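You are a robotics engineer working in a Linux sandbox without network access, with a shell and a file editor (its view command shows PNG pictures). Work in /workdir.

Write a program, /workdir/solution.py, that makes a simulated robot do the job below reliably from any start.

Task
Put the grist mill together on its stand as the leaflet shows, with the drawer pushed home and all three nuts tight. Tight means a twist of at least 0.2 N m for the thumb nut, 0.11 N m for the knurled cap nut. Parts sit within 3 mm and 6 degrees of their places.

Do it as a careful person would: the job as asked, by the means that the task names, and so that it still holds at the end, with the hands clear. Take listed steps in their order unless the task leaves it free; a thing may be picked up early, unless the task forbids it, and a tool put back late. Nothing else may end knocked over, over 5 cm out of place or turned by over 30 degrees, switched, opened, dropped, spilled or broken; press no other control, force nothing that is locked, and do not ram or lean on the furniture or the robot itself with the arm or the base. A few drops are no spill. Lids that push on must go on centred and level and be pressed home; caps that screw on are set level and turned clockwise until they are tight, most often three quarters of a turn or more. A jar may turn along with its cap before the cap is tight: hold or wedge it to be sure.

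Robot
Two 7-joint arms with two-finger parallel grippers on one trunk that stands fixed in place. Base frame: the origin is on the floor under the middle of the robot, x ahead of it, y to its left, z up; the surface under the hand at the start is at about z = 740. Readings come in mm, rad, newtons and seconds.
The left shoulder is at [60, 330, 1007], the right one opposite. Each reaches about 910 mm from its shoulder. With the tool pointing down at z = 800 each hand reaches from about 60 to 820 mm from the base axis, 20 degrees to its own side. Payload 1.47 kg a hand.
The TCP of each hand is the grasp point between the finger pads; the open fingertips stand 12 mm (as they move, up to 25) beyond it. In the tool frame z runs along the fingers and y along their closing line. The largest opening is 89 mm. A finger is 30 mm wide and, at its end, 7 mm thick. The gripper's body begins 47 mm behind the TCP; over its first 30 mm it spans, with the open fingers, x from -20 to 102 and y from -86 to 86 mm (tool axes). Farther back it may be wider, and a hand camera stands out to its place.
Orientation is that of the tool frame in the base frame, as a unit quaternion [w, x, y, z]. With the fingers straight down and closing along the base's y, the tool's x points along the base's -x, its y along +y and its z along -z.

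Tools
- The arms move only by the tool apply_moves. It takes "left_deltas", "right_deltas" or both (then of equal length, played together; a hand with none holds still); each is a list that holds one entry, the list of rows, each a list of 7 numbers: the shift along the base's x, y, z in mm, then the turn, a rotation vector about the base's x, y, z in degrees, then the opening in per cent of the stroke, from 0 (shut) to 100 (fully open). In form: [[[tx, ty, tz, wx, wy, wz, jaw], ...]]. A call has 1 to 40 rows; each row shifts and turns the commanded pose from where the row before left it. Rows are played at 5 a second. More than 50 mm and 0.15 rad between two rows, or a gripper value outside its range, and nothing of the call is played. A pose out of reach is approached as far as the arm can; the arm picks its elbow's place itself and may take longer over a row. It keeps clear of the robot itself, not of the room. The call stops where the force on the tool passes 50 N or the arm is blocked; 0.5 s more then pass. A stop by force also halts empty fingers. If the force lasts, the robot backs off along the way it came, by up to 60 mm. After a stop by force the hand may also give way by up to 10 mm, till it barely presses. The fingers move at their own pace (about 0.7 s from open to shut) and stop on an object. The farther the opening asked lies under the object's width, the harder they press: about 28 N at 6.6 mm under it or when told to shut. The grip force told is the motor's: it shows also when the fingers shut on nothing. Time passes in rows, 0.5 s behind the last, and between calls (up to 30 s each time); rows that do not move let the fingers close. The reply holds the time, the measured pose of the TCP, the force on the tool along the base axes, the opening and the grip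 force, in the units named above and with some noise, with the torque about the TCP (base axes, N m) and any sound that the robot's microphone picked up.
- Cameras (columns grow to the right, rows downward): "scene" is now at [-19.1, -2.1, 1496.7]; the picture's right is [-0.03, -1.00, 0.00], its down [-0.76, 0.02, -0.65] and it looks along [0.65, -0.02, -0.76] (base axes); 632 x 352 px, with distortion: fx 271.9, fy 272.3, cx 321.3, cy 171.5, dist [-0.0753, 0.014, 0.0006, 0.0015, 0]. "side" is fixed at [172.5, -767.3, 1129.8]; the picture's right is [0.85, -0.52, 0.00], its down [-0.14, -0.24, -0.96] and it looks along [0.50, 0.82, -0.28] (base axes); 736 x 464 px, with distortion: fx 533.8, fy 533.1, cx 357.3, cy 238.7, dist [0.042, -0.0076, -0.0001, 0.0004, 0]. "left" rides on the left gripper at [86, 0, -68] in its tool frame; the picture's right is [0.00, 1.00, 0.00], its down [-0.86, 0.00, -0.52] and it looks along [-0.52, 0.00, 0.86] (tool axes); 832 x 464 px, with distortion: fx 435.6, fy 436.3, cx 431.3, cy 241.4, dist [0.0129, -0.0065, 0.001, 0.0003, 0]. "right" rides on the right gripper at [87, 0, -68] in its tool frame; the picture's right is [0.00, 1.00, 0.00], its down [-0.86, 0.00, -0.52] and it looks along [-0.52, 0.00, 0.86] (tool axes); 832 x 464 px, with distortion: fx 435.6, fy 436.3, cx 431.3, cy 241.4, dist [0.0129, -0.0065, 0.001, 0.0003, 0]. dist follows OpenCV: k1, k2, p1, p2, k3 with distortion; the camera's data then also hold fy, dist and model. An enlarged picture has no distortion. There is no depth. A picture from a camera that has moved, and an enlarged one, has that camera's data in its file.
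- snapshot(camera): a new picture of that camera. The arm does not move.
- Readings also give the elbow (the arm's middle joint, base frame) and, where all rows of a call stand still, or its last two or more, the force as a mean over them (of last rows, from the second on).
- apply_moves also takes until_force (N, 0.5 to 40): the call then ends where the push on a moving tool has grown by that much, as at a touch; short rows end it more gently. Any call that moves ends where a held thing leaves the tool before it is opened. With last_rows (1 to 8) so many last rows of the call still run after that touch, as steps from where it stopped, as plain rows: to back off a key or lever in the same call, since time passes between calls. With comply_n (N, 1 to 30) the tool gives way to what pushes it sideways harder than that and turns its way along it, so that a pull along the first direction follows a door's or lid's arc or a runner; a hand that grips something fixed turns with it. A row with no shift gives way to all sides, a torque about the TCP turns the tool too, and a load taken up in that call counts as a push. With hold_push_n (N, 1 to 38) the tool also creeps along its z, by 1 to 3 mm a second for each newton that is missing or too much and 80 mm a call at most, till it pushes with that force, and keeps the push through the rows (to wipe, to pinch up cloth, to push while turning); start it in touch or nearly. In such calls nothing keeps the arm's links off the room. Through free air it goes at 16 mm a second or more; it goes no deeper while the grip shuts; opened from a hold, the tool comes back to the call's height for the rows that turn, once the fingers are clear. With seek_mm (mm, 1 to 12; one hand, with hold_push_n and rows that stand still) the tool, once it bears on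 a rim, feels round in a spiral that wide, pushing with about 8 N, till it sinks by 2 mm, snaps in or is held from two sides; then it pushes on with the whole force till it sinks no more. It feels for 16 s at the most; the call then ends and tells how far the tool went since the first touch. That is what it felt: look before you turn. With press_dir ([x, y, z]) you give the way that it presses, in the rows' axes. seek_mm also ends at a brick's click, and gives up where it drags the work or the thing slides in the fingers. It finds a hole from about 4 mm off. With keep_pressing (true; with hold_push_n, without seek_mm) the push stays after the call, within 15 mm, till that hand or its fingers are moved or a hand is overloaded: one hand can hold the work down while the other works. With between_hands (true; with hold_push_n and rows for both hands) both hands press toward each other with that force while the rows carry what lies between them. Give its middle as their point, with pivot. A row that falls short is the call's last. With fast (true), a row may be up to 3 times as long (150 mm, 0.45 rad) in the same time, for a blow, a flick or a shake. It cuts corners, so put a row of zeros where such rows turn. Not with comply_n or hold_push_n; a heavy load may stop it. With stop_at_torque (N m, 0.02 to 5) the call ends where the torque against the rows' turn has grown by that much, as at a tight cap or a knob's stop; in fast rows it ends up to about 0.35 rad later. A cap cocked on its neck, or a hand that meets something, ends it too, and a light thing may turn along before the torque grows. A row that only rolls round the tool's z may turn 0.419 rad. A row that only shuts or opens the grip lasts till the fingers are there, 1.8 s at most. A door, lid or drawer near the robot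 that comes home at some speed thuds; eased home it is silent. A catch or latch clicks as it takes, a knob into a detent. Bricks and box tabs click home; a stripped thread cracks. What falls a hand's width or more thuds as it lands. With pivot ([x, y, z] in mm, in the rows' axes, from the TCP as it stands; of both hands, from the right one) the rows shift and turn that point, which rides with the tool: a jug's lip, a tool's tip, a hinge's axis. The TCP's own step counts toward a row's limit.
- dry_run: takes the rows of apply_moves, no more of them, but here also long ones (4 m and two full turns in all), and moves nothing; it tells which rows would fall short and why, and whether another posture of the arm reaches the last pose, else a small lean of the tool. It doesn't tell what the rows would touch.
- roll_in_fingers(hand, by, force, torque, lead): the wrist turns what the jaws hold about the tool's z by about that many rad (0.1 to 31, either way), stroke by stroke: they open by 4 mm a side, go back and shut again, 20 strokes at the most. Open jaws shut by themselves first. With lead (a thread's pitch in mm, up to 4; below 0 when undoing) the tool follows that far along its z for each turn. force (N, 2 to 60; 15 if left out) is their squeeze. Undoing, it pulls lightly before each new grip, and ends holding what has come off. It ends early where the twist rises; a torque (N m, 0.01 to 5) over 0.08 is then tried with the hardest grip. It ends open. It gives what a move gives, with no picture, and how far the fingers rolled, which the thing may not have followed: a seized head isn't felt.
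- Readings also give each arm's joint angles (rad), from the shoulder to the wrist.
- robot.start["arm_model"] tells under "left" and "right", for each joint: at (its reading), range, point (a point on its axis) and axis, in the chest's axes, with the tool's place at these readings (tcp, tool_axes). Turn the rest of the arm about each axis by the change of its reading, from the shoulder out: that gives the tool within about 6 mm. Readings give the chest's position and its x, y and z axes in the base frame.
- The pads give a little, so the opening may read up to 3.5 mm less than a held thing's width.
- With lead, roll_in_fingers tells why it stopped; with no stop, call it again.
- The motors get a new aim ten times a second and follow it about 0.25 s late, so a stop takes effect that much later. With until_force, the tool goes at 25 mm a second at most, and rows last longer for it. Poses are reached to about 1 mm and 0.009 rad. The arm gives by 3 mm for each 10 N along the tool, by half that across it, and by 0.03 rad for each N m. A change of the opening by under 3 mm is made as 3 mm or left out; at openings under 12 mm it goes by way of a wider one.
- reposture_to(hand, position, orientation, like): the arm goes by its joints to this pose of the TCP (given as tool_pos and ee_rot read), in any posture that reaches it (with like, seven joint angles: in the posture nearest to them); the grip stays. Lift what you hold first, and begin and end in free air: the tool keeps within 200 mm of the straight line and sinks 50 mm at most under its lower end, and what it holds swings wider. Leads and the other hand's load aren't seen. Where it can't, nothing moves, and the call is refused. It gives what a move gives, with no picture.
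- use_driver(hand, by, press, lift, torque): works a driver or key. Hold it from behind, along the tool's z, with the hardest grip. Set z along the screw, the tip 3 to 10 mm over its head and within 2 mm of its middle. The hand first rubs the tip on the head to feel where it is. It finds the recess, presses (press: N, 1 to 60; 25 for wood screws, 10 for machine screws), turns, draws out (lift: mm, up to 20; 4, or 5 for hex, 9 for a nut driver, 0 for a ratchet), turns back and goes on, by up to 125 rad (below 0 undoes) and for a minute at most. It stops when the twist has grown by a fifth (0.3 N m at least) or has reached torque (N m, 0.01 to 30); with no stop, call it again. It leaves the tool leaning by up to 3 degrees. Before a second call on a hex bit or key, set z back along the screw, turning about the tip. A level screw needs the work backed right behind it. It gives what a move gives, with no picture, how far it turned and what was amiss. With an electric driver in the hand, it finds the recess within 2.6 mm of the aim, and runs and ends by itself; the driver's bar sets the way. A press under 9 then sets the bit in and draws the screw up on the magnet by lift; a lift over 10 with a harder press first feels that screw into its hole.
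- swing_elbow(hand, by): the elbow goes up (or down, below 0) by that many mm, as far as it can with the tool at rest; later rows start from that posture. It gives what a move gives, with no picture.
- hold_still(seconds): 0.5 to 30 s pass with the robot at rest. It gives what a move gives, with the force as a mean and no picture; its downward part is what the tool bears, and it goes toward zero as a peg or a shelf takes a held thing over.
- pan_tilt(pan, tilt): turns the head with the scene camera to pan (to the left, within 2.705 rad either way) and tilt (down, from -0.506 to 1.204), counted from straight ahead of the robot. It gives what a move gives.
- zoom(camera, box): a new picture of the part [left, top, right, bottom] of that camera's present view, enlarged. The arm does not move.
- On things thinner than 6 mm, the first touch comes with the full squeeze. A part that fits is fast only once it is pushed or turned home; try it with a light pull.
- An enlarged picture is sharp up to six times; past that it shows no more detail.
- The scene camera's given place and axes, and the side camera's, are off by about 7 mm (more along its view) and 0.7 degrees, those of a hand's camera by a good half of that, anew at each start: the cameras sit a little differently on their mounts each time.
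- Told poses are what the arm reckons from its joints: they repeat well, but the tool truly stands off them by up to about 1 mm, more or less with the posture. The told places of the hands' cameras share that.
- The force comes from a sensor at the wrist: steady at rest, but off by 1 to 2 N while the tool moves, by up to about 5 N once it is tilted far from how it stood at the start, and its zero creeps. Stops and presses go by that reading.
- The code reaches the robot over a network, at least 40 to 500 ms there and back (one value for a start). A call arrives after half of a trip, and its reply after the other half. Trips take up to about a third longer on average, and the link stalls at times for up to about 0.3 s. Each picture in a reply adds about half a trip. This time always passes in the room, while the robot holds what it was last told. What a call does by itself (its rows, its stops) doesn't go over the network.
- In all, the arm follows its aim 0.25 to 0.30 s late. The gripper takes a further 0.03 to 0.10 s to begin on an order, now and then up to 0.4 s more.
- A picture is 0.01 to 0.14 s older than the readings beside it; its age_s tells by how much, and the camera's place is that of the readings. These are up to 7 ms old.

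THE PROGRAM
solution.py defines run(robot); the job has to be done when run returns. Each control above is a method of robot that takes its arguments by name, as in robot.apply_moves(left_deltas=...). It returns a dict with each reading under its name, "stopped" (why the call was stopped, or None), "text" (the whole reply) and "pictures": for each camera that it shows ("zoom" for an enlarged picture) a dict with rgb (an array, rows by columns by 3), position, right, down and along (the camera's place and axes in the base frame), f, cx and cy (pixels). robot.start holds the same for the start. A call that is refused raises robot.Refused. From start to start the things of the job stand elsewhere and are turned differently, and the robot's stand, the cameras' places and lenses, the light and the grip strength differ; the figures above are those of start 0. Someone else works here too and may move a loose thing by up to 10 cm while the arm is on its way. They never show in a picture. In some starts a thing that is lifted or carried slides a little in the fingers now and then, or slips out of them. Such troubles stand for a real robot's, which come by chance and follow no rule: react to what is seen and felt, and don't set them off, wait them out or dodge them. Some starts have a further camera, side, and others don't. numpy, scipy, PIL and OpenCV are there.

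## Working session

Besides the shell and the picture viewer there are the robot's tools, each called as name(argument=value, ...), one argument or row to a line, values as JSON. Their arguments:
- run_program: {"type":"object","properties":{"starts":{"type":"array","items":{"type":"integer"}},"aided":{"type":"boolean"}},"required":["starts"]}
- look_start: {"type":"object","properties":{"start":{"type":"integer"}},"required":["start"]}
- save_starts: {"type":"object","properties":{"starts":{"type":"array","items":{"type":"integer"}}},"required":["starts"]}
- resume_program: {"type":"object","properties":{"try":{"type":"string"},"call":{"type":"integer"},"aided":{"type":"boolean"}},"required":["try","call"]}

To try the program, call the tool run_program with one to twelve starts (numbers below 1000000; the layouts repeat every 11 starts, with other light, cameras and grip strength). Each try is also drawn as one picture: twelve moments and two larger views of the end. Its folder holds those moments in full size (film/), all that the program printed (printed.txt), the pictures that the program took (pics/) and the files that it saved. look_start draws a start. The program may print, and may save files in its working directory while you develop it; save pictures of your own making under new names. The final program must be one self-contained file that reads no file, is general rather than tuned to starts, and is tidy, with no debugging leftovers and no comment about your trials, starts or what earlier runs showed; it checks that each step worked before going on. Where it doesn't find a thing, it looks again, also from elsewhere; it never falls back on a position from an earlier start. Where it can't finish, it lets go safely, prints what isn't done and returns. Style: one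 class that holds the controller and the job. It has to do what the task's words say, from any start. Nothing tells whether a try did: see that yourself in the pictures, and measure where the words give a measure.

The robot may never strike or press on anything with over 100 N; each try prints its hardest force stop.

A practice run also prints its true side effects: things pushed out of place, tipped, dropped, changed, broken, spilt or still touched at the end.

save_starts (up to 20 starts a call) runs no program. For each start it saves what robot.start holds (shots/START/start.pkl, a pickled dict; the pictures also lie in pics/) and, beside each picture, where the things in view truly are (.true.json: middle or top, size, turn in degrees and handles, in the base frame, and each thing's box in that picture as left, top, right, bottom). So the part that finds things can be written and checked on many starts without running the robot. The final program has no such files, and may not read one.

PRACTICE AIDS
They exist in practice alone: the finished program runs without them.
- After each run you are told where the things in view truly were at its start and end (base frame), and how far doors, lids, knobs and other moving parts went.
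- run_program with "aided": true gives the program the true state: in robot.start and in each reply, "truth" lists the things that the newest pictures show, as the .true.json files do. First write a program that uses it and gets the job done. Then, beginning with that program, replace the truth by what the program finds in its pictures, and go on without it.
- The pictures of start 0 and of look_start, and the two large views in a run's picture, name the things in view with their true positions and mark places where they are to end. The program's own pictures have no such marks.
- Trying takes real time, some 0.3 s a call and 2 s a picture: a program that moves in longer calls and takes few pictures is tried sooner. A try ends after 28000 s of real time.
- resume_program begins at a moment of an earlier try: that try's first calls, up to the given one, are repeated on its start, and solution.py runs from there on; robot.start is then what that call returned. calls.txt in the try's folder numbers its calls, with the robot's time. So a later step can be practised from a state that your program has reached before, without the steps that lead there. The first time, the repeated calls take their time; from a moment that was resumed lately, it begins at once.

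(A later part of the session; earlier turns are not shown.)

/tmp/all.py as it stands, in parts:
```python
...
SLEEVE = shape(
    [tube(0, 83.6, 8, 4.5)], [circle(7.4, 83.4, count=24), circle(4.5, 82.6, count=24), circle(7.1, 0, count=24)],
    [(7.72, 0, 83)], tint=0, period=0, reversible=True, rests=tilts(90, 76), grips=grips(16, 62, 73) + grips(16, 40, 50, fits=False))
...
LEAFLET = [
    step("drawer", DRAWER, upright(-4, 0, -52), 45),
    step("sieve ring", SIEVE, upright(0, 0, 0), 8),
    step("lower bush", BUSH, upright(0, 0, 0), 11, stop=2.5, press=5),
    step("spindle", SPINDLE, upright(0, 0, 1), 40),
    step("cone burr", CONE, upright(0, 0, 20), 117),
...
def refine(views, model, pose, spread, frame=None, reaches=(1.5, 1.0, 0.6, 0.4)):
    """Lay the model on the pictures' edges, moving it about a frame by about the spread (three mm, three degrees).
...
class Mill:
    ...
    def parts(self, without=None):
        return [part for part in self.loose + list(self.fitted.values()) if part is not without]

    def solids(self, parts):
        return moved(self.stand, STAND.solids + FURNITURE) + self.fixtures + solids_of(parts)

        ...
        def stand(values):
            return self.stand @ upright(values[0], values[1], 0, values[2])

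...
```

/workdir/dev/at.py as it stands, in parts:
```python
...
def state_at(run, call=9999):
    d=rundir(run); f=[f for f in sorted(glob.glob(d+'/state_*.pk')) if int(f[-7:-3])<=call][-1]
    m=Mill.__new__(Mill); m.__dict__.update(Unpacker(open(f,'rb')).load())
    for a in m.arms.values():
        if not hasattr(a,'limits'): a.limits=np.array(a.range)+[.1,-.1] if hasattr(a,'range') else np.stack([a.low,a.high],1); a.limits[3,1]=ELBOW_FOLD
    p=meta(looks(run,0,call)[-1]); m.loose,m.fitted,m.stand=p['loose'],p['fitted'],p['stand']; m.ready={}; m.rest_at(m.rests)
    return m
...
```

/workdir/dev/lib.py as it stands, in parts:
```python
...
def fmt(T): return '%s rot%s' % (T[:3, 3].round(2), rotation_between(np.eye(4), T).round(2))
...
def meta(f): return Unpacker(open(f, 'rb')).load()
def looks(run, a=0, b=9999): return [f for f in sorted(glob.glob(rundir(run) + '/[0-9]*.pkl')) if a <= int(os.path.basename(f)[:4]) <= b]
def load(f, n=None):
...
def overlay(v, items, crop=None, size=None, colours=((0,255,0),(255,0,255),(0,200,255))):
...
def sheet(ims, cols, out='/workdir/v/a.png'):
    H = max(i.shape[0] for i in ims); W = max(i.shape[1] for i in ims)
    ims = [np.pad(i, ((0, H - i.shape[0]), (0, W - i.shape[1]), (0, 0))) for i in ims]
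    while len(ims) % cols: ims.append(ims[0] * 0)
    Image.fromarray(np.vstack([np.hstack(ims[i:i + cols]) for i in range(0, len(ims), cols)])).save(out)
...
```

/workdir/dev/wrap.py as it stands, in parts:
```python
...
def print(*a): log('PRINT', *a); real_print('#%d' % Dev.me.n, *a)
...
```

```bash
cd /workdir && cat src/f_find.py; cat dev/ctx.sh dev/lib.py dev/at.py
```

```text
# ---------------------------------------------------------------- finding things in pictures from above

CELL = 1.5
PLAN_CORNER, PLAN_SIZE = np.array([50.0, -760.0]), (710, 1020)
OVERHEAD = np.array([0, 0, 1e5])


def uncovered(view):
    """The pixels that none of the view's screens cover."""
    mask = np.zeros(view.image.shape[:2], np.float32)
    mask[6:-6, 6:-6] = 1
    for solid in view.screens:
        corners = np.clip(project(view, skin([solid], 25)), -1e4, 1e4).round().astype(np.int32)
        cv2.fillConvexPoly(mask, cv2.convexHull(corners), 0)
    return cv2.erode(mask, np.ones((5, 5)))


def plan_layer(view, channels):
    """Channels of values within one, and a last one that counts the view, in per cent where the view is uncovered."""
    return np.int16(100 * np.dstack([channels, np.ones_like(view.image[..., 0])]) * uncovered(view)[..., None])


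def overlaid(views, layers, height):
    """The mean of the views' layers in each cell of the plane at a height over the table."""
    cells = np.array([[0, CELL, PLAN_CORNER[0]], [CELL, 0, PLAN_CORNER[1]], [0, 0, TABLE + height], [0, 0, 1]])
    total = sum(cv2.warpPerspective(layer, view.lens @ inverse(view.camera)[:3] @ cells, PLAN_SIZE[::-1],
                                    flags=cv2.INTER_LINEAR | cv2.WARP_INVERSE_MAP) for view, layer in zip(views, layers))
    return np.int8(total[..., :-1] * (100 / np.float32(total[..., -1:] + 30)))


def ground_plan(views):
    """A function of the height over the table: the views' mean edge direction in each cell of that plane."""
    layers = [plan_layer(view, (edge_directions(view).view(np.complex64).conj() * complex(*view.camera[:2, 0]) ** 2).view(np.float32))
              for view in views]
    return functools.lru_cache(maxsize=None)(lambda height: overlaid(views, layers, height).reshape(-1, 2))


def leftovers(views, frame, bounds, radius, count):
    """Places on a level patch where the views show a thing of about that radius besides their screens, each with its weight."""
    edges = (cv2.GaussianBlur(np.linalg.norm(edge_directions(view), axis=2) * uncovered(view), (0, 0), 3) for view in views)
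    busy = overlaid(views, [plan_layer(view, np.sqrt(one)) for view, one in zip(views, edges)], frame[2, 3] + 8 - TABLE)[..., 0]
    corners = (skin(moved(frame, [block(*bounds, -1, 1)]), 1e4)[:, :2] - PLAN_CORNER) / CELL
    inside = cv2.fillConvexPoly(np.zeros(PLAN_SIZE, np.float32), cv2.convexHull(np.int32(corners[:, ::-1].round())), 1)
    busy = cv2.morphologyEx(inside * np.maximum(busy - 35, 0), cv2.MORPH_OPEN, np.ones((4, 4)))
    busy, places = cv2.GaussianBlur(busy, (0, 0), 0.6 * radius / CELL), []
    while len(places) < count and busy.max() > 0.2:
        _, weight, _, cell = cv2.minMaxLoc(busy)
        places.append((weight, np.r_[PLAN_CORNER + CELL * np.array(cell[::-1]), frame[2, 3]]))
        cv2.circle(busy, cell, round((radius + 12) / CELL), 0, -1)
    return places


def sightings(plane, model, rest, yaws, count):
    """The likeliest few poses of a model that lies on the table as at rest, turned by one of the yaws."""
    samples = outline(model, carry(inverse(rest), OVERHEAD))
    points, tangents = carry(rest, samples[:, :3]), samples[:, 3:] @ rest[:3, :3].T
    shown = (np.abs(tangents[:, 2]) < 0.8) & ~hidden(moved(rest, model.solids), points, OVERHEAD)
    points, tangents = points[shown], tangents[shown]
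    busy = np.uint8(np.hypot(*plane(2 * round(points[:, 2].min() / 2) + 4).T) > 25).reshape(PLAN_SIZE)
    busy = cv2.morphologyEx(cv2.morphologyEx(busy, cv2.MORPH_OPEN, np.ones((2, 2))), cv2.MORPH_CLOSE, np.ones((45, 45)))
    lattice = np.zeros(PLAN_SIZE, bool)
    stride = 1 if len(yaws) == 1 else 2
    lattice[75:-75:stride, 75:-75:stride] = True
    cells = np.flatnonzero(lattice & (busy > 0))
    scores = np.zeros((len(yaws), len(cells)), np.float32)
    for row, yaw in zip(scores, yaws):
        offsets = np.round(carry(turn(yaw), points)[:, :2] / CELL).astype(int) @ [PLAN_SIZE[1], 1]
        angles = np.float32(2 * (np.arctan2(tangents[:, 1], tangents[:, 0]) + math.radians(yaw)))
        for offset, height, direction in zip(offsets, 2 * np.round(points[:, 2] / 2), np.c_[np.cos(angles), np.sin(angles)]):
            row -= np.float32(plane(height).take(cells + offset, 0, mode="clip")) @ direction
    places = PLAN_CORNER + CELL * np.stack(np.unravel_index(cells, PLAN_SIZE), 1)
    poses = []
    for _ in range(count if len(cells) else 0):
        row, column = np.unravel_index(scores.argmax(), scores.shape)
        poses.append(upright(*places[column], TABLE, yaws[row]) @ rest)
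        alike = np.abs(wrap(np.array(yaws) - yaws[row])) < 45
        scores[np.ix_(alike, np.hypot(*(places - places[column]).T) < 12)] = -np.inf
    return poses


def wrong_tint(view, model, pose):
    """From 0 to 1, how far a thing's colour is from the model's, which is warmer or cooler than the table."""
    under, table = sample(view.image, project(view, carry(pose, skin(model.solids, 4)))), view.image[::8, ::8]
    warmth = np.median(under[:, 0] - under[:, 2]) - np.median(table[..., 0] - table[..., 2])
    return np.clip((0.1 - warmth) * model.tint / 0.15, 0, 1)


def confirm(views, model, pose):
    """A pose on the table as the views together give it, and how well they bear it out."""
    found = refine(views, model, pose, [2, 2, 0, 0, 0, 4], shift(*pose[:3, 3]), (3.5, 2, 1.5))
    if found.score:
        found.score -= 0.25 * np.mean([wrong_tint(match.view, model, found.pose) for match in found.matches])
    return found


def locate(view, part, reach, yaws):
    """A part's fit to one picture, slid level by up to reach and turned about the vertical by one of the yaws."""
    middle = shift(*(part.pose[:3, 3] if standing(part.pose) else extent(part.kind, part.pose)[0]))
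    start = search([view], part.kind, [middle @ turn(yaw) @ inverse(middle) @ part.pose for yaw in yaws], reach)[0]
    return refine([view], part.kind, start, [3, 3, 0, 0, 0, 3 * (part.kind.period > 0 or not standing(part.pose))], middle)


def still_there(views, part):
    found = confirm(views, part.kind, part.pose)
    return found.score > 0.4 and np.linalg.norm((found.pose - part.pose)[:3, 3]) < 3


def attitudes(kind, floor):
    """For each way in which a part can rest on the floor, that pose about its middle and the yaws that give it all its looks."""
    middle, radius = extent(kind, np.eye(4))
    stride = min(15, round(240 / radius))
    return [(lying(kind, rest @ shift(*-middle), floor),
             range(0, 360 if abs(rest[2, 2]) < 0.99 else kind.period if kind.period > 60 else 1, stride))
            for rest in [np.eye(4)] + kind.rests]


def jiggle(views, kind, pose):
    """A part's pose in any attitude near the given one; a long part may also be slid along and turned end for end."""
    middle, radius = extent(kind, np.eye(4))
    middle, axes = shift(*middle), np.eye(3)[np.ptp(kind.hull, axis=0).argsort()]
    rounds = [[spin(angle * axis) for axis in (np.zeros(3), *axes, *-axes)] for angle in (24, 12, 12, 6)]
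    if radius > 40:
        rounds.insert(-1, [shift(*(along * axes[2])) @ spin(flip * axes[0]) for along in range(-32, 33, 4) for flip in (0, 180)])
    for changes in rounds:
        pose = search(views, kind, [shift(z=-4) @ pose @ middle @ one @ inverse(middle) for one in changes], 5, 8)[0]
    return pose


def pin_down(views, kind, point):
    """The ways in which a part may lie near a point: at rest on the level of that point, or propped on something."""
    (middle, radius), floor, resting, propped = extent(kind, np.eye(4)), point[2], [], []
    centre, reaches = shift(*middle), (3, 2, 1.5, 1, 0.7)

    def prop(pose):
        propped.append(refine(views, kind, pose, [3, 3, 3, 5, 5, 5], pose @ centre, reaches))

    for rest, yaws in attitudes(kind, floor):
        poses = [upright(*point[:2], 0, yaw) @ rest for yaw in yaws]
        for pose in search(views, kind, poses, 12 + radius / 2)[:3]:
            fit = refine(views, kind, pose, [3, 3, 0.3, 0.1, 0.1, 5], shift(*carry(pose, middle)), reaches)
            fit.pose, fit.evidence = lying(kind, fit.pose, floor), 1.2 * fit.evidence
            resting.append(fit)
        for pose in search(views, kind, poses, 12 + radius / 2, 42)[:3]:
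            prop(jiggle(views, kind, pose))
    for angle in (20, 7, 7, 7, 7):
        best = max(propped, key=lambda fit: fit.evidence).pose @ centre
        for axis in (*np.eye(3), *-np.eye(3)):
            prop(best @ spin(angle * axis) @ inverse(centre))
    for fit in resting + propped:
        fit.evidence *= 1 - 0.5 * np.mean([wrong_tint(view, kind, fit.pose) for view in views])
        fit.pose = max(fit.pose @ symmetries(kind), key=lambda pose: round(pose[2, 2], 6))
    return resting + propped


def depth_into(a, b):
    """How deep two parts lie in one another; below zero where they are apart."""
    return -min(distance(solids_of([p]), carry(q.pose, q.kind.hull)).min() for p, q in ((a, b), (b, a)))


def overlap(a, b):
    (middle, radius), (other, more) = extent(a.kind, a.pose), extent(b.kind, b.pose)
    return np.linalg.norm(middle - other) < radius + more and (depth_into(a, b) > 1 or np.hypot(*(middle - other)[:2]) < 12)


def likeliest(candidates, wanted):
    """The candidates that together explain the most, with no more of a kind than are wanted and no two in one place."""
    candidates = [one for one in candidates if one.score > SEEN]
    if not candidates:
        return []
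    rules = [([one.kind is kind for one in candidates], wanted.count(kind)) for kind in wanted]
    rules += [([one in pair for one in candidates], 1) for pair in itertools.combinations(candidates, 2) if overlap(*pair)]
    rows, limits = zip(*rules)
    chosen = milp([SEEN - one.score for one in candidates], integrality=1, bounds=(0, 1),
                  constraints=(np.array(rows, float), 0, limits)).x
    return [one for one, share in zip(candidates, chosen) if share > 0.5]


def find_rack(views):
    poses = sightings(ground_plan(views), RACK, np.eye(4), range(0, 360, 3), 4)
    return max((confirm(views, RACK, pose) for pose in poses), key=lambda found: found.score)


def find_parts(views, rack, wanted):
    """Those of the wanted kinds that stand upright on the table or in the rack."""
    plane, candidates = ground_plan(views), []
    for kind in dict.fromkeys(wanted):
        yaws = range(0, kind.period, 4) if kind.period > 60 else [0]
        poses = [pose for pose in sightings(plane, kind, np.eye(4), yaws, 8) if not overlap(rack, Record(kind=kind, pose=pose))]
        poses += [rack.pose @ slot for other, slot in RACK_SLOTS if other is kind]
        candidates += [confirm(views, kind, pose) for pose in poses]
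    return likeliest(candidates, wanted)
#!/bin/bash
# ctx.sh run call before after
awk -v c="$2" -v b="${3:-12}" -v a="${4:-3}" '{ if (match($0,/^#[0-9]+/)) n=substr($0,2,RLENGTH-1)+0; if (n>=c-b && n<=c+a) print }' /workdir/runs/$1/log.txt | grep -v '^#[0-9]* look' | cut -c1-${W:-230}
import glob, sys, pickle, time, json, os, re
exec(compile(''.join(open(f).read() for f in sorted(glob.glob('/workdir/src/[a-y]_*.py'))), '/tmp/all.py', 'exec'))
open('/tmp/all.py', 'w').write(''.join(open(f).read() for f in sorted(glob.glob('/workdir/src/[a-y]_*.py'))))
from PIL import Image
np.set_printoptions(precision=2, suppress=True, linewidth=200)
def fmt(T): return '%s rot%s' % (T[:3, 3].round(2), rotation_between(np.eye(4), T).round(2))
class Unpacker(pickle.Unpickler):
    def find_class(self, module, name): return Record if name in ('Record', 'SimpleNamespace') else super().find_class(module, name)
    def persistent_load(self, pid): return KINDS[pid[1]] if pid[0] == 'k' else LEAFLET[pid[1]]
def rundir(run): return glob.glob('/workdir/runs/%s' % run.replace('_', '_start') if 'start' not in run else '/workdir/runs/' + run)[0]
@functools.lru_cache(None)
def pic_index(d): return [(f, json.load(open(f))) for f in sorted(glob.glob(d + '/pics/*.json')) if 'true' not in f]
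def meta(f): return Unpacker(open(f, 'rb')).load()
def looks(run, a=0, b=9999): return [f for f in sorted(glob.glob(rundir(run) + '/[0-9]*.pkl')) if a <= int(os.path.basename(f)[:4]) <= b]
def load(f, n=None):
    if n is not None: f = '%s/%04d.pkl' % (rundir(f), n)
    p = meta(f)
    if 'rgb' not in p:
        num = lambda g: int(os.path.basename(g).split('_')[0])
        c = [g for g, j in pic_index(os.path.dirname(f)) if abs(j['f'] - p['f']) < .11 and np.abs(np.array(j['position']) - p['position']).max() < .11]
        p['rgb'] = np.array(Image.open(min(c, key=lambda g: abs(num(g) - p['n']))[:-4] + 'png').convert('RGB'))
    elif p['rgb'].ndim < 3: p['rgb'] = cv2.imdecode(p['rgb'], 1)
    v = view_of(p); v.rgb = np.clip(np.exp(v.image) - 25, 0, 255).astype(np.uint8) if 'dist' in p else p['rgb']; v.pic = p; v.name = f.split('/')[-2].replace('start', '') + ':' + f.split('/')[-1][:-4]; v.hand = p.get('hand')
    if 'camera' in p: v.camera = p['camera']; v.tool = p['tool']
    if 'w' in p:
        g = p['w']; v.screens = moved(p['tool'], [block(-16, 16, s * (g / 2 - .5), s * (g / 2 + 14), -50, fingertip(g) + 1) for s in BOTH])
    return v
def around(v, point, r, size=320):
    c = project(v, np.array(point, float)); k = size / 2 / (r * magnification(v, np.array(point, float)))
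    im = v.rgb.astype(float); im = (255 * np.clip(im / np.percentile(im, 99), 0, 1) ** 0.7).astype(np.uint8)
    im = cv2.warpAffine(im, np.array([[k, 0, size / 2 - c[0] * k], [0, k, size / 2 - c[1] * k]]), (size, size), flags=cv2.INTER_CUBIC)
    cv2.putText(im, v.name, (4, 14), 0, 0.45, (255, 255, 0), 1); return im
def overlay(v, items, crop=None, size=None, colours=((0,255,0),(255,0,255),(0,200,255))):
    im = v.rgb.astype(float); im = (255 * np.clip(im / np.percentile(im, 99), 0, 1) ** 0.7).astype(np.uint8).copy()
    P = [visible_edges(v, m, pose)[1] for m, pose in items]; A = np.array([[1., 0, 0], [0, 1, 0]])
    if crop:
        px = np.vstack(P) if P else []
        c, r = ((px.max(0) + px.min(0)) / 2, (px.max(0) - px.min(0)).max() / 2 * 1.15 + 20) if len(px) else (np.array(im.shape[1::-1]) / 2, 232)
        k = crop / 2 / r; A = np.array([[k, 0, crop / 2 - c[0] * k], [0, k, crop / 2 - c[1] * k]]); size = (crop, crop)
    elif size: A = A * size[0] / im.shape[1]
    if size:
        if A[0,0] < .8: im = cv2.GaussianBlur(im, (0,0), .4 / A[0,0])
        im = cv2.warpAffine(im, A, size, flags=cv2.INTER_LINEAR)
    for i, px in enumerate(P):
        for p in px @ A[:, :2].T + A[:, 2]: cv2.circle(im, (int(p[0] * 16), int(p[1] * 16)), 12, colours[i % len(colours)], -1, cv2.LINE_AA, 4)
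    im = im.copy(); cv2.putText(im, getattr(v, 'name', ''), (4, 14), 0, 0.45, (255, 255, 0), 1)
    return im
def sheet(ims, cols, out='/workdir/v/a.png'):
    H = max(i.shape[0] for i in ims); W = max(i.shape[1] for i in ims)
    ims = [np.pad(i, ((0, H - i.shape[0]), (0, W - i.shape[1]), (0, 0))) for i in ims]
    while len(ims) % cols: ims.append(ims[0] * 0)
    Image.fromarray(np.vstack([np.hstack(ims[i:i + cols]) for i in range(0, len(ims), cols)])).save(out)
KINDS = dict(drawer=DRAWER, sieve=SIEVE, bush=BUSH, spindle=SPINDLE, cone=CONE, worm=WORM, housing=HOUSING, ring=RING, hopper=HOPPER, sleeve=SLEEVE, bar=BAR, cap=CAP, nut=NUT, crank=CRANK, rack=RACK)
def kind_of(name): return next(k for n, k in KINDS.items() if n in name)
def name_of(kind): return next(n for n, k in KINDS.items() if k is kind)
def on_plane(view, pixel, point, normal):
    ray = view.camera[:3, :3] @ np.linalg.solve(view.lens, [*pixel, 1.0])
    return view.camera[:3, 3] + ray * ((point - view.camera[:3, 3]) @ normal) / (ray @ normal)
"""A Mill without a robot, in the state of a logged look."""
import sys; sys.path.insert(0,'/workdir/dev')
from lib import *
def state_at(run, call=9999):
    d=rundir(run); f=[f for f in sorted(glob.glob(d+'/state_*.pk')) if int(f[-7:-3])<=call][-1]
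    m=Mill.__new__(Mill); m.__dict__.update(Unpacker(open(f,'rb')).load())
    for a in m.arms.values():
        if not hasattr(a,'limits'): a.limits=np.array(a.range)+[.1,-.1] if hasattr(a,'range') else np.stack([a.low,a.high],1); a.limits[3,1]=ELBOW_FOLD
    p=meta(looks(run,0,call)[-1]); m.loose,m.fitted,m.stand=p['loose'],p['fitted'],p['stand']; m.ready={}; m.rest_at(m.rests)
    return m
def part_of(m,name,k=0): return [p for p in m.loose if p.kind is KINDS[name]][k]
def explain(m,part,spots=None):
    room=m.room(m.parts(part)); offered=grips_offered(part); hover=lift_for(room,part); entry=0 if standing(part.pose) else 20
    spots=spots or list(m.free_spots(part))
    print(name_of(part.kind),fmt(part.pose),'grips',len(offered),'hover',hover)
    for lean in LEANS:
        out=[]
        for g in offered:
            hold=grip_pose(g,lean)
            if not can_pinch(part.kind,g,hold,entry): continue
            pts=hand_points(opening_for(g.width),g.width); swept=np.vstack([pts,pts-[0,0,entry,0]])
            tools=part.pose@symmetries(part.kind)@hold
            hc=hand_clearance(room,tools,swept).max()
            if hc<0: continue
            c=[stances(room,m.arms[h],tools,swept,hover)[0].min() for h in SIDES]
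            pl=placings(part.kind,hold,pts,spots)
            out.append((min(c),hc,min([x[0] for x in pl],default=np.inf)))
        print(' lean',lean,'n',len(out),'best (pick,clear,place)',[tuple(np.round(o,1).tolist()) for o in sorted(out,key=lambda o:o[0]+o[2])[:3]])
```

```bash
cd /workdir && W=200 dev/ctx.sh 026_start63 586 16 12; cat dev/wrap.py
```

```text
    fit sleeve 0.74 d [-0.  -0.2 -0. ] r[-0.  -0.  -0.5]
#572 t968 apply r[ 0.  0. 60.  0.  0.  0.] until_f=12 -> [ 619.8 -183.7  828.4] w16.0 F[0.2, -0.2, -0.8] j7 0.21 
== fetched sleeve right lean 0 cost 3.0 width 16.0
#573 t972 repos r  -> [ 538.5 -148.  1039.2] w16.0 F[0.0, -0.7, -0.3] j7 0.74 [-0.16  0.09  0.04  2.3   1.67  1.47]
#574 t973 repos r  -> [ 622.9 -115.9  999.2] w15.6 F[-0.2, -0.7, -0.5] j7 0.72 [-0.17  0.41  0.17  2.    1.71  1.36]
    TRUTH held spacer sleeve [-0.03  0.98  0.41] yaw 172.0 tilt 0
    fit sleeve 0.93 d [-0.1 -0.  -0. ] r[-0.1 -0.2 -0. ]
    fit sleeve 0.93 d [-0.1 -0.1 -0. ] r[-0.1 -0.2 -0. ]
    fit sleeve 0.93 d [-0.1 -0.2 -0.1] r[-0.1 -0.2 -0. ]
    fit stand 0.00 d [0. 0. 0.] r[0. 0. 0.]
#577 t975 apply r[-0.1  0.8 -6.7 -0.1 -0.3 -0. ]  -> [ 622.7 -115.   992.5] w15.6 F[0.2, -0.9, -0.2] j7 0.70 
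#578 t980 apply r[  0.    0.  -97.2   0.    0.    0. ] until_f=7 -> [ 623.  -115.7  894.2] w15.6 F[-0.1, -0.7, -0.3] j7 0.52 
#579 t981 apply r[0. 0. 0. 0. 0. 0.]  -> [ 623.1 -115.7  894.5] w19.6 F[0.2, -0.7, 0.1] j7 0.52 
#580 t982 apply r[0. 0. 3. 0. 0. 0.] until_f=8 -> [ 622.1 -114.5  896.5] w19.6 F[-0.2, -0.8, 0.0] j7 0.52 
#581 t983 apply r[0. 0. 0. 0. 0. 0.]  -> [ 622.1 -114.9  896.8] w22.8 F[0.2, -0.8, -0.1] j7 0.52 
#582 t984 apply r[0. 0. 9. 0. 0. 0.] until_f=8 -> [ 622.2 -115.1  906. ] w22.8 F[0.1, -0.8, 0.2] j7 0.54 
#583 t985 apply r[0. 0. 0. 0. 0. 0.]  -> [ 622.3 -115.2  906.1] w29.6 F[0.1, -0.8, 0.0] j7 0.54 
#584 t990 apply r[ 0.  0. 82.  0.  0.  0.] until_f=8 -> [ 622.4 -114.5  988.4] w29.6 F[0.2, -1.0, -0.1] j7 0.69 
    fit sleeve 0.00 d [0. 0. 0.] r[0. 0. 0.]
PRINT fit the right sleeve: the part isn't seen in its seat
#587 t992 apply l[0. 0. 0. 0. 0. 0.]  -> [ 299.9  360.1 1100.2] w88.8 F[-0.2, 0.5, 0.1] j7 -0.17 
#588 t993 apply r[0. 0. 0. 0. 0. 0.]  -> [ 622.4 -114.6  988.2] w37.6 F[0.3, -1.0, -0.1] j7 0.69 
#589 t994 apply r[ 0.1 -0.8  9.8  0.1  0.3  0. ] until_f=15 -> [ 622.6 -115.5  997.8] w37.6 F[0.3, -0.9, 0.0] j7 0.72 
#590 t995 apply l[0. 0. 0. 0. 0. 0.]  -> [ 299.9  360.1 1100.2] w88.8 F[-0.3, 0.5, 0.1] j7 -0.17 
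#591 t998 repos r  -> [ 299.7 -360.3 1099.7] w37.6 F[0.1, -0.4, -0.1] j7 -0.18 [-0.17 -1.12 -0.01  2.55  0.06  1.37]
#592 t1000 repos l  -> [ 361.2   69.9 1067.3] w88.8 F[-0.3, 0.6, 0.0] j7 0.87 [ 0.4  -0.62  0.42  2.43 -0.17  0.9 ]
#595 t1003 repos l  -> [ 361.3  270.8 1067.7] w88.8 F[-0.2, 0.7, 0.0] j7 -0.26 [-0.41 -1.21  0.44  2.7   0.55  1.09]
#598 t1007 repos l  -> [ 532.   169.6 1067.4] w88.8 F[-0.4, 0.5, 0.3] j7 0.58 [ 0.4  -0.29 -0.01  2.24 -0.32  0.71]


import pickle, time, os, traceback, sys, types
sys.modules['devmod'] = types.ModuleType('devmod'); sys.modules['devmod'].Record = Record; Record.__module__ = 'devmod'
np.set_printoptions(precision=2, suppress=True, linewidth=200)
def fmt(T): return '%s r%s' % (T[:3, 3].round(1), rotation_between(np.eye(4), T).round(1))
KINDS = dict(drawer=DRAWER, sieve=SIEVE, bush=BUSH, spindle=SPINDLE, cone=CONE, worm=WORM, housing=HOUSING, ring=RING, hopper=HOPPER, sleeve=SLEEVE, bar=BAR, cap=CAP, nut=NUT, crank=CRANK, rack=RACK)
def name_of(kind): return next(n for n, k in KINDS.items() if k is kind)
LOG = open('log.txt', 'a', buffering=1)
def log(*a): LOG.write(' '.join(map(str, a)) + '\n')
real_print = print
def print(*a): log('PRINT', *a); real_print('#%d' % Dev.me.n, *a)
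real_refine = refine
def refine(view, model, pose, spread, *a, **k):
    r = real_refine(view, model, pose, spread, *a, **k)
    if Dev.me.loud:
        log('    fit %s %.2f d %s' % ('stand' if model is STAND else name_of(model), r.score, fmt(shift(*(r.pose - pose)[:3, 3]) @ spin(rotation_between(pose, r.pose)))))
        Dev.me.fits.append(('stand' if model is STAND else name_of(model), r.pose, r.score))
    return r


real_pin = pin_down
def pin_down(views, kind, point):
    R = real_pin(views, kind, point); r = max(R, key=lambda f: f.evidence); log('    pin %s score %.2f ev %.1f %s' % (name_of(kind), r.score, r.evidence, fmt(r.pose))); return R


class Packer(pickle.Pickler):
    def persistent_id(self, obj):
        if isinstance(obj, Record):
            for n, k in KINDS.items():
                if k is obj: return ('k', n)
            for i, s in enumerate(LEAFLET):
                if s is obj: return ('s', i)
class Unpacker(pickle.Unpickler):
    def persistent_load(self, pid): return KINDS[pid[1]] if pid[0] == 'k' else LEAFLET[pid[1]]


class Dev(Mill):
    n = 0
    tag = 'start'
    truth = []
    loud = False
    meta = None
    skip = 0

    def __init__(self, robot):
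        Dev.me = self; self.fits = []
        Mill.__init__(self, robot)

    def call(self, control, **a):
        try:
            r = Mill.call(self, control, **a)
        except self.robot.Refused as e:
            log('REFUSED', control, e); raise
        self.n += 1
        h = a.get('hand') or a.get('camera') or ('left' if 'left_deltas' in a else 'right')
        if control in ('snapshot', 'zoom'):
            self.last_picture = list(r['pictures'].values())[0]
            if 'truth' in r: self.truth = r['truth']
        elif control not in ('hold_still', 'dry_run', 'pan_tilt'):
            rows = a.get(h + '_deltas', [[]])[0]
            opts = ','.join('%s=%s' % (k[:7], v) for k, v in a.items() if 'deltas' not in k and k not in ('hand', 'position', 'orientation', 'like'))
            log('#%d t%.0f %s %s%s %s -> %s w%.1f F%s j7 %.2f %s' % (self.n, r['time_s'], control[:5], h[0], np.sum(rows, 0)[:6].round(1) if rows else '', opts, self.tool(h)[:3, 3].round(1), r[h + '_gripper_width'], r[h + '_ft_force'], r[h + '_joint angles'][6], (str(np.array(r[h + '_joint angles'])[:6]) if control == 'reposture_to' else '') + (r['stopped'] or '').replace('the force on the tool changed by as much as was asked; the commanded pose now lies on the row\'s line, as far along as the tool got', 'TOUCH')))
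        if control not in ('snapshot', 'zoom', 'dry_run'):
            extra = [l for l in r['text'].split('\n') if not l.startswith(('left_', 'right_', 'time_s', 'chest', 'head', 'stopped', 'stops so far', 'truth')) and 'joints allow' not in l and l.strip()]
            if extra: log('     TEXT', extra)
        return r

    def flush(self):
        if self.meta:
            slim = lambda p: p and Record(**{k: v for k, v in vars(p).items() if k != 'matches'})
            self.meta.update(loose=[slim(p) for p in self.meta['loose']], rack=slim(self.meta['rack']), fitted={n: slim(p) for n, p in self.meta['fitted'].items()})
            with open('%04d.pkl' % self.meta['n'], 'wb') as f: Packer(f).dump(self.meta)
        self.meta = None

    def look(self, hand, *a, **k):
        self.flush()
        view = Mill.look(self, hand, *a, **k)
        self.fits = []
        self.meta = dict({k: v for k, v in self.last_picture.items() if k != 'rgb'}, n=self.n, tag=self.tag, hand=hand, tool=view.tool, camera=view.camera, w=self.opening(hand), mount=self.mounts[hand], stand=self.stand, truth=self.truth,
                         held=self.held[hand] and Record(**vars(self.held[hand])), fits=self.fits, loose=[Record(**vars(p)) for p in self.loose], fitted={n: Record(**vars(p)) for n, p in self.fitted.items()}, rack=self.rack)
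        log('#%d look %s' % (self.n, hand))
        load = self.held[hand]
        for t in self.truth if load else ():
            c = extent(load.kind, view.tool @ load.in_hand)[0]
            if name_of(load.kind) in t['name'] and np.linalg.norm(c - t['centre']) < 40: log('    TRUTH held', t['name'], np.array(t['centre']) - c, 'yaw', t['yaw'], 'tilt', t['tilt'])
        return view

    def quiet(name):
        def method(self, *a, **k):
            was, self.loud = self.loud, False; t = time.process_time()
            try: return getattr(Mill, name)(self, *a, **k)
            finally:
                self.loud = was
                log('== %s %s %.0fs cpu; stand %s; missing %s;' % (name, a, time.process_time() - t, fmt(self.stand), [name_of(k) for k in self.missing()][:5]), ', '.join('%s %s %.2f' % (name_of(p.kind), fmt(p.pose), getattr(p, 'score', 0)) for p in (self.loose if name == 'survey' else self.loose[-1:])))
        return method
    survey, calibrate, find_stand, examine = quiet('survey'), quiet('calibrate'), quiet('find_stand'), quiet('examine')

    def fetch(self, planner):
        plan = Mill.fetch(self, planner)
        log('== fetched %s %s lean %d cost %.1f width %.1f' % (name_of(plan.part.kind), plan.hand, plan.lean, plan.cost, plan.grip.width))
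        return plan

    def actions(self):
        self.names = [name for name, _ in Mill.actions(self)]
        return Mill.actions(self)[self.skip:]

    def persist(self, name, action):
        self.tag, self.loud, self.skip = name, True, self.names.index(name)
        log('==== %s (call %d)' % (name, self.n))
        self.checkpoint()
        return Mill.persist(self, name, action)

    def checkpoint(self):
        for p in self.parts() + [self.rack] * bool(self.rack): vars(p).pop('matches', None)
        state = {k: v for k, v in vars(self).items() if k not in ('robot', 'last_picture', 'readings', 'truth', 'meta', 'fits')}
        with open('state_%04d.pk' % self.n, 'wb') as f: Packer(f).dump(state)


def restore(robot, cls=Dev):
    import base64, io
    m = cls.__new__(cls); m.__dict__.update(Unpacker(io.BytesIO(base64.b64decode(STATE))).load()); m.robot = robot; m.readings = robot.start
    Dev.me = m; m.fits = []
    return m


def run(robot):
    m = restore(robot) if 'STATE' in globals() else Dev(robot)
    try: m.assemble()
    except Exception: log(traceback.format_exc()); raise
    finally: m.flush()
    real_print('calls', m.n, 'cpu %.0f' % time.process_time())
```

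```bash
cd /workdir && export OMP_NUM_THREADS=1 OPENBLAS_NUM_THREADS=1; cat > /tmp/t20.py <<'E'
import sys; sys.path.insert(0,'/workdir/dev')
from at import *
ims=[]
for f in looks('026_63',575,586):
    v=load(f); m=v.pic
    seat=m['stand']@LEAFLET[10].seat
    ims.append(overlay(v,[(SLEEVE,seat)],size=(560,312)))
    print(v.name, fmt(v.tool), fmt(v.camera))
for f in looks('026_63',600,700):
    p=meta(f); print(f[-8:], p['tag'], p['hand'], round(p['f']), p['tool'][:3,3].round())
sheet(ims,2)
E
python3 /tmp/t20.py; grep -n "==\|PRINT\|pin " runs/026_start63/log.txt | awk 'NR>0' | tail -90 | cut -c1-220 | head -70
```

```text
026_63:0576 [ 622.79 -115.87  999.1 ] rot[-57.98  75.8   58.29] [ 607.81 -180.05  912.06] rot[ 10.54  81.97 145.14]
026_63:0586 [ 622.49 -114.57  988.1 ] rot[-58.2   75.37  57.94] [ 608.32 -178.78  900.95] rot[  9.85  81.79 144.97]
0600.pkl fit the right sleeve left 436 [ 532.  170. 1068.]
0603.pkl fit the right sleeve left 436 [ 711.  269. 1068.]
0606.pkl fit the right sleeve left 436 [ 711.   69. 1067.]
0611.pkl fit the right sleeve right 436 [ 362. -130. 1068.]
0614.pkl fit the right sleeve right 436 [ 362. -330. 1067.]
0617.pkl fit the right sleeve right 436 [ 532. -230. 1068.]
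0620.pkl fit the right sleeve right 436 [ 712. -330. 1068.]
0623.pkl fit the right sleeve right 436 [ 712. -131. 1068.]
0626.pkl fit the right sleeve right 972 [559. -55. 972.]
0629.pkl fit the right sleeve right 972 [ 708. -151.  996.]
0632.pkl fit the right sleeve right 972 [642.  42. 990.]
0635.pkl fit the right sleeve right 972 [ 485.  -96. 1039.]
0638.pkl fit the right sleeve right 972 [ 634. -194. 1063.]
0641.pkl fit the right sleeve right 972 [ 634.    1. 1062.]
0647.pkl fit the right sleeve left 976 [470.  77. 973.]
0650.pkl fit the right sleeve left 976 [620. -20. 997.]
0653.pkl fit the right sleeve left 976 [620. 173. 997.]
0656.pkl fit the right sleeve left 976 [565.   1. 972.]
0659.pkl fit the right sleeve left 976 [649. -95. 990.]
0662.pkl fit the right sleeve left 976 [714.  98. 996.]
0665.pkl fit the right sleeve left 976 [525.  82. 972.]
0668.pkl fit the right sleeve left 976 [674. -16. 997.]
0671.pkl fit the right sleeve left 976 [674. 179. 996.]
0675.pkl fit the right sleeve right 972 [ 518. -348.  996.]
0678.pkl fit the right sleeve right 972 [ 517. -153.  997.]
0681.pkl fit the right sleeve right 972 [ 526. -272.  981.]
0684.pkl fit the right sleeve right 972 [ 676. -369. 1005.]
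0687.pkl fit the right sleeve right 972 [ 676. -175. 1005.]
0690.pkl fit the right sleeve right 1130 [ 502. -326. 1034.]
0693.pkl fit the right sleeve right 972 [ 677. -424. 1005.]
0696.pkl fit the right sleeve right 967 [ 677. -229. 1005.]
0700.pkl fit the right sleeve right 809 [ 646. -384.  843.]
606:== examine (array([ 654.5, -181. ,  740. ]),) 20s cpu; stand [628.  -30.3 798. ] r[ 0. -0. -0.]; missing []; sleeve [ 692.6 -184.7  748.3] r[ 103.5  -40.3 -104.8] 0.00
607:== survey (0,) 23s cpu; stand [628.  -30.3 798. ] r[ 0. -0. -0.]; missing []; bush [ 795.  -130.6  740. ] r[ 0.  -0.  11.8] 0.72, bar [ 642.5 -314.7  756. ] r[  0.    0.  -91.2] 0.61, nut [ 685.3 -148.4  740. ] r[-0.
620:== fetched sleeve right lean 0 cost 3.0 width 16.0
639:PRINT fit the right sleeve: the part isn't seen in its seat
673:    pin sleeve score 0.69 ev 74.9 [674.2 -30.  747.8] r[ 69.3  69.3 -69.3]
674:== examine (array([702.5, -53.5, 740. ]),) 20s cpu; stand [628.  -30.3 798. ] r[ 0. -0. -0.]; missing ['sleeve']; crank [ 498.7 -335.1  740. ] r[ 0.   0.  87.8] 0.00
681:    pin sleeve score 0.47 ev 17.9 [683.3 -80.4 850.8] r[-122.6   -9.2  125.2]
682:== examine (array([627.93, -96.34, 806.  ]),) 19s cpu; stand [628.  -30.3 798. ] r[ 0. -0. -0.]; missing ['sleeve']; crank [ 498.7 -335.1  740. ] r[ 0.   0.  87.8] 0.00
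692:    pin sleeve score 0.50 ev 27.2 [685.8  45.  747.8] r[ 126.     2.7 -126. ]
693:== examine (array([614.,  77., 740.]),) 18s cpu; stand [628.  -30.3 798. ] r[ 0. -0. -0.]; missing ['sleeve']; crank [ 498.7 -335.1  740. ] r[ 0.   0.  87.8] 0.00
700:    pin sleeve score 0.69 ev 66.0 [675.   54.1 747.8] r[ 69.3  69.2 -69.4]
701:== examine (array([708.5,   0.5, 740. ]),) 17s cpu; stand [628.  -30.3 798. ] r[ 0. -0. -0.]; missing ['sleeve']; crank [ 498.7 -335.1  740. ] r[ 0.   0.  87.8] 0.00
708:    pin sleeve score 0.49 ev 22.2 [682.2  43.8 795.2] r[ 116.6  -13.4 -123.7]
709:== examine (array([668. ,  81.5, 740. ]),) 18s cpu; stand [628.  -30.3 798. ] r[ 0. -0. -0.]; missing ['sleeve']; crank [ 498.7 -335.1  740. ] r[ 0.   0.  87.8] 0.00
715:    pin sleeve score 0.70 ev 81.0 [ 501.3 -345.   751.8] r[-57.2  70.7  77.5]
716:== examine (array([ 512., -250.,  740.]),) 14s cpu; stand [628.  -30.3 798. ] r[ 0. -0. -0.]; missing ['sleeve']; crank [ 498.7 -335.1  740. ] r[ 0.   0.  87.8] 0.00
723:    pin sleeve score 0.61 ev 24.8 [ 653.2 -308.3  743.7] r[-77.5  30.   30.6]
724:== examine (array([ 669.5, -272.5,  748. ]),) 22s cpu; stand [628.  -30.3 798. ] r[ 0. -0. -0.]; missing ['sleeve']; crank [ 498.7 -335.1  740. ] r[ 0.   0.  87.8] 0.00
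731:    pin sleeve score 0.77 ev 61.0 [ 647.2 -394.5  759.8] r[-81.4  44.3  42.7]
732:== examine (array([ 671. , -326.5,  748. ]),) 22s cpu; stand [628.  -30.3 798. ] r[ 0. -0. -0.]; missing []; sleeve [ 647.2 -394.5  759.8] r[-81.4  44.3  42.7] 0.00
733:== survey (0,) 155s cpu; stand [628.  -30.3 798. ] r[ 0. -0. -0.]; missing []; bush [ 795.  -130.6  740. ] r[ 0.  -0.  11.8] 0.72, bar [ 642.5 -314.7  756. ] r[  0.    0.  -91.2] 0.61, nut [ 685.3 -148.4  740. ] r[-0
738:PRINT fit the right sleeve: the part isn't where it was
771:    pin sleeve score 0.80 ev 74.9 [ 671.6 -112.9  747.6] r[-56.3  60.4  72.1]
772:== examine (array([702.5, -55. , 740. ]),) 21s cpu; stand [628.  -30.3 798. ] r[ 0. -0. -0.]; missing ['sleeve']; crank [ 498.7 -335.1  740. ] r[ 0.   0.  87.8] 0.00
779:    pin sleeve score 0.50 ev 17.2 [683.6 -81.5 849.6] r[-108.1  -30.2  110.8]
780:== examine (array([627.93, -96.34, 806.  ]),) 22s cpu; stand [628.  -30.3 798. ] r[ 0. -0. -0.]; missing ['sleeve']; crank [ 498.7 -335.1  740. ] r[ 0.   0.  87.8] 0.00
790:    pin sleeve score 0.72 ev 39.3 [598.1  45.2 747.8] r[-0.4 90.   0.4]
791:== examine (array([614.,  77., 740.]),) 19s cpu; stand [628.  -30.3 798. ] r[ 0. -0. -0.]; missing ['sleeve']; crank [ 498.7 -335.1  740. ] r[ 0.   0.  87.8] 0.00
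798:    pin sleeve score 0.86 ev 73.2 [672.9  50.8 740.5] r[ 54.4  65.9 -78.4]
799:== examine (array([708.5,  -1. , 740. ]),) 20s cpu; stand [628.  -30.3 798. ] r[ 0. -0. -0.]; missing ['sleeve']; crank [ 498.7 -335.1  740. ] r[ 0.   0.  87.8] 0.00
806:    pin sleeve score 0.50 ev 20.2 [681.5  45.3 792.6] r[-93.5 -43.4 102.5]
807:== examine (array([668.,  80., 740.]),) 22s cpu; stand [628.  -30.3 798. ] r[ 0. -0. -0.]; missing ['sleeve']; crank [ 498.7 -335.1  740. ] r[ 0.   0.  87.8] 0.00
813:    pin sleeve score 0.70 ev 81.4 [ 501.5 -345.6  753.1] r[-66.3  62.   64.8]
814:== examine (array([ 512., -250.,  740.]),) 15s cpu; stand [628.  -30.3 798. ] r[ 0. -0. -0.]; missing ['sleeve']; crank [ 498.7 -335.1  740. ] r[ 0.   0.  87.8] 0.00
821:    pin sleeve score 0.46 ev 36.9 [ 641.  -314.9  778.8] r[-60.6  80.   79.2]
822:== examine (array([ 668. , -278.5,  748. ]),) 21s cpu; stand [628.  -30.3 798. ] r[ 0. -0. -0.]; missing ['sleeve']; crank [ 498.7 -335.1  740. ] r[ 0.   0.  87.8] 0.00
830:    pin sleeve score 0.37 ev 23.9 [ 652.2 -397.7  788.2] r[-71.3  64.8  63.8]
831:== examine (array([ 671. , -332.5,  748. ]),) 17s cpu; stand [628.  -30.3 798. ] r[ 0. -0. -0.]; missing ['sleeve']; crank [ 498.7 -335.1  740. ] r[ 0.   0.  87.8] 0.00
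832:== survey (0,) 162s cpu; stand [628.  -30.3 798. ] r[ 0. -0. -0.]; missing ['sleeve']; bush [ 795.  -130.6  740. ] r[ 0.  -0.  11.8] 0.72, bar [ 642.5 -314.7  756. ] r[  0.    0.  -91.2] 0.61, nut [ 685.3 -148.4  740
864:    pin sleeve score 0.80 ev 75.0 [ 671.7 -112.4  747.6] r[-56.2  60.5  72. ]
865:== examine (array([704. , -50.5, 740. ]),) 19s cpu; stand [628.  -30.3 798. ] r[ 0. -0. -0.]; missing ['sleeve']; crank [ 498.7 -335.1  740. ] r[ 0.   0.  87.8] 0.00
872:    pin sleeve score 0.48 ev 17.8 [600.2 -82.  851.2] r[17.7 88.5 19.5]
873:== examine (array([627.93, -96.34, 806.  ]),) 21s cpu; stand [628.  -30.3 798. ] r[ 0. -0. -0.]; missing ['sleeve']; crank [ 498.7 -335.1  740. ] r[ 0.   0.  87.8] 0.00
883:    pin sleeve score 0.81 ev 42.2 [598.5  41.9 747.8] r[-0.7 90.   0.7]
884:== examine (array([617.,  77., 740.]),) 22s cpu; stand [628.  -30.3 798. ] r[ 0. -0. -0.]; missing []; sleeve [681.6  53.1 772.4] r[-116.7  -19.2  117.2] 0.00
885:== survey (30,) 65s cpu; stand [628.  -30.3 798. ] r[ 0. -0. -0.]; missing []; bush [ 795.  -130.6  740. ] r[ 0.  -0.  11.8] 0.72, bar [ 642.5 -314.7  756. ] r[  0.    0.  -91.2] 0.61, nut [ 685.3 -148.4  740. ] r[-0
886:PRINT fit the right sleeve: there is no way to carry the part
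919:    pin sleeve score 0.79 ev 74.8 [ 671.5 -112.7  747.6] r[-56.3  60.4  72. ]
920:== examine (array([702.5, -55. , 740. ]),) 21s cpu; stand [628.  -30.3 798. ] r[ 0. -0. -0.]; missing ['sleeve']; crank [ 498.7 -335.1  740. ] r[ 0.   0.  87.8] 0.00
927:    pin sleeve score 0.46 ev 16.3 [600.1 -81.7 850.7] r[10.  89.1 11.5]
928:== examine (array([627.93, -96.34, 806.  ]),) 21s cpu; stand [628.  -30.3 798. ] r[ 0. -0. -0.]; missing ['sleeve']; crank [ 498.7 -335.1  740. ] r[ 0.   0.  87.8] 0.00
938:    pin sleeve score 0.75 ev 46.6 [598.3  41.5 747.8] r[-1.7 90.   1.7]
939:== examine (array([614.,  77., 740.]),) 19s cpu; stand [628.  -30.3 798. ] r[ 0. -0. -0.]; missing ['sleeve']; crank [ 498.7 -335.1  740. ] r[ 0.   0.  87.8] 0.00
946:    pin sleeve score 0.76 ev 68.7 [675.   51.2 747.8] r[ 69.3  69.3 -69.3]
947:== examine (array([708.5,  -1. , 740. ]),) 19s cpu; stand [628.  -30.3 798. ] r[ 0. -0. -0.]; missing ['sleeve']; crank [ 498.7 -335.1  740. ] r[ 0.   0.  87.8] 0.00
954:    pin sleeve score 0.52 ev 20.3 [681.7  45.2 792.1] r[ 114.4  -11.8 -125. ]
955:== examine (array([668. ,  81.5, 740. ]),) 20s cpu; stand [628.  -30.3 798. ] r[ 0. -0. -0.]; missing ['sleeve']; crank [ 498.7 -335.1  740. ] r[ 0.   0.  87.8] 0.00
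961:    pin sleeve score 0.67 ev 65.4 [ 502.8 -256.   750.1] r[ 58.8  83.2 -85.8]
962:== examine (array([ 512., -250.,  740.]),) 15s cpu; stand [628.  -30.3 798. ] r[ 0. -0. -0.]; missing ['sleeve']; crank [ 498.7 -335.1  740. ] r[ 0.   0.  87.8] 0.00
969:    pin sleeve score 0.64 ev 16.3 [ 648.  -307.1  735.4] r[-49.   71.7  81.8]
970:== examine (array([ 668., -277.,  748.]),) 23s cpu; stand [628.  -30.3 798. ] r[ 0. -0. -0.]; missing ['sleeve']; crank [ 498.7 -335.1  740. ] r[ 0.   0.  87.8] 0.00
978:    pin sleeve score 0.38 ev 27.3 [ 651.8 -396.7  788.5] r[-65.3  74.   73. ]
979:== examine (array([ 669.5, -331. ,  748. ]),) 23s cpu; stand [628.  -30.3 798. ] r[ 0. -0. -0.]; missing ['sleeve']; crank [ 498.7 -335.1  740. ] r[ 0.   0.  87.8] 0.00
980:== survey (0,) 164s cpu; stand [628.  -30.3 798. ] r[ 0. -0. -0.]; missing ['sleeve']; bush [ 795.  -130.6  740. ] r[ 0.  -0.  11.8] 0.72, bar [ 642.5 -314.7  756. ] r[  0.    0.  -91.2] 0.61, nut [ 685.3 -148.4  740
1012:    pin sleeve score 0.86 ev 74.1 [ 674.5 -113.4  748.3] r[-73.3  33.8  36.6]
1013:== examine (array([704. , -50.5, 740. ]),) 20s cpu; stand [628.  -30.3 798. ] r[ 0. -0. -0.]; missing ['sleeve']; crank [ 498.7 -335.1  740. ] r[ 0.   0.  87.8] 0.00
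1020:    pin sleeve score 0.45 ev 15.2 [600.4 -82.2 852.6] r[-39.8  83.  -37.3]
1021:== examine (array([627.93, -96.34, 806.  ]),) 22s cpu; stand [628.  -30.3 798. ] r[ 0. -0. -0.]; missing ['sleeve']; crank [ 498.7 -335.1  740. ] r[ 0.   0.  87.8] 0.00
1031:    pin sleeve score 0.73 ev 44.1 [598.3  45.2 747.8] r[-0.2 90.   0.2]
1032:== examine (array([617.,  77., 740.]),) 22s cpu; stand [628.  -30.3 798. ] r[ 0. -0. -0.]; missing []; sleeve [681.7  53.  773.1] r[ 120.5  -13.1 -121.5] 0.00
```

View /workdir/v/a.png

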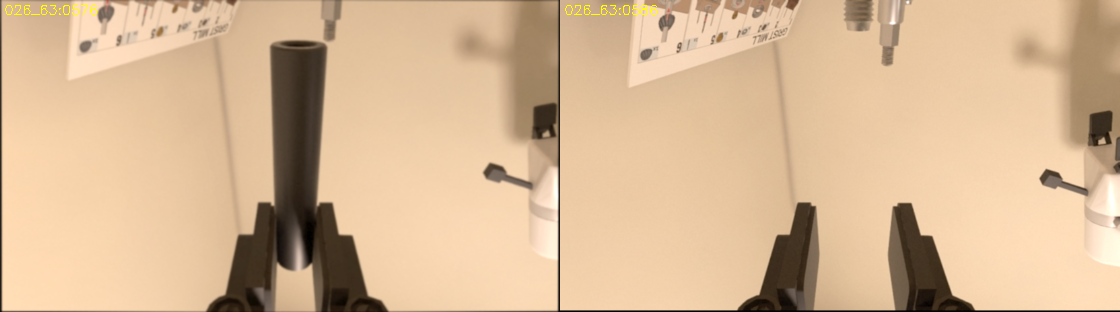

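```bash
cd /workdir && export OMP_NUM_THREADS=1 OPENBLAS_NUM_THREADS=1; cat > /tmp/t20.py <<'E'
import sys; sys.path.insert(0,'/workdir/dev')
from at import *
ims=[]
m=state_at('026_63',641)
seat=m.stand@LEAFLET[10].seat
V=[load('026_63',n) for n in (635,638,641)]
for v in V:
    ims.append(overlay(v,[],size=(500,280)))
    v.screens+=m.solids(m.parts())
for v in V:
    ims.append(overlay(v,[(SLEEVE,seat)],size=(500,280)))
    r=refine([v],SLEEVE,seat,[1,1,1,1,1,1]); print(r.score, r.evidence)
r=refine(V,SLEEVE,seat,[1,1,1,1,1,1]); print(r.score, r.evidence, fmt(r.pose))
print([ (t['name'],t['centre'],t['tilt']) for t in V[0].pic['truth'] if 'sleeve' in t['name']])
sheet(ims,3)
E
python3 /tmp/t20.py
```

```text
0.5037997290502878 8.905634479630871
0.6549126459145048 15.15221133508403
0.6814925209899947 17.57662984432486
0.7416269540411093 19.44466644387668 [627.98 -96.77 807.25] rot[-0.02 -0.29 -0.04]
[('spacer sleeve', [628.0, 36.0, 848.0], 0), ('spacer sleeve', [628.0, -97.0, 848.0], 0)]
```

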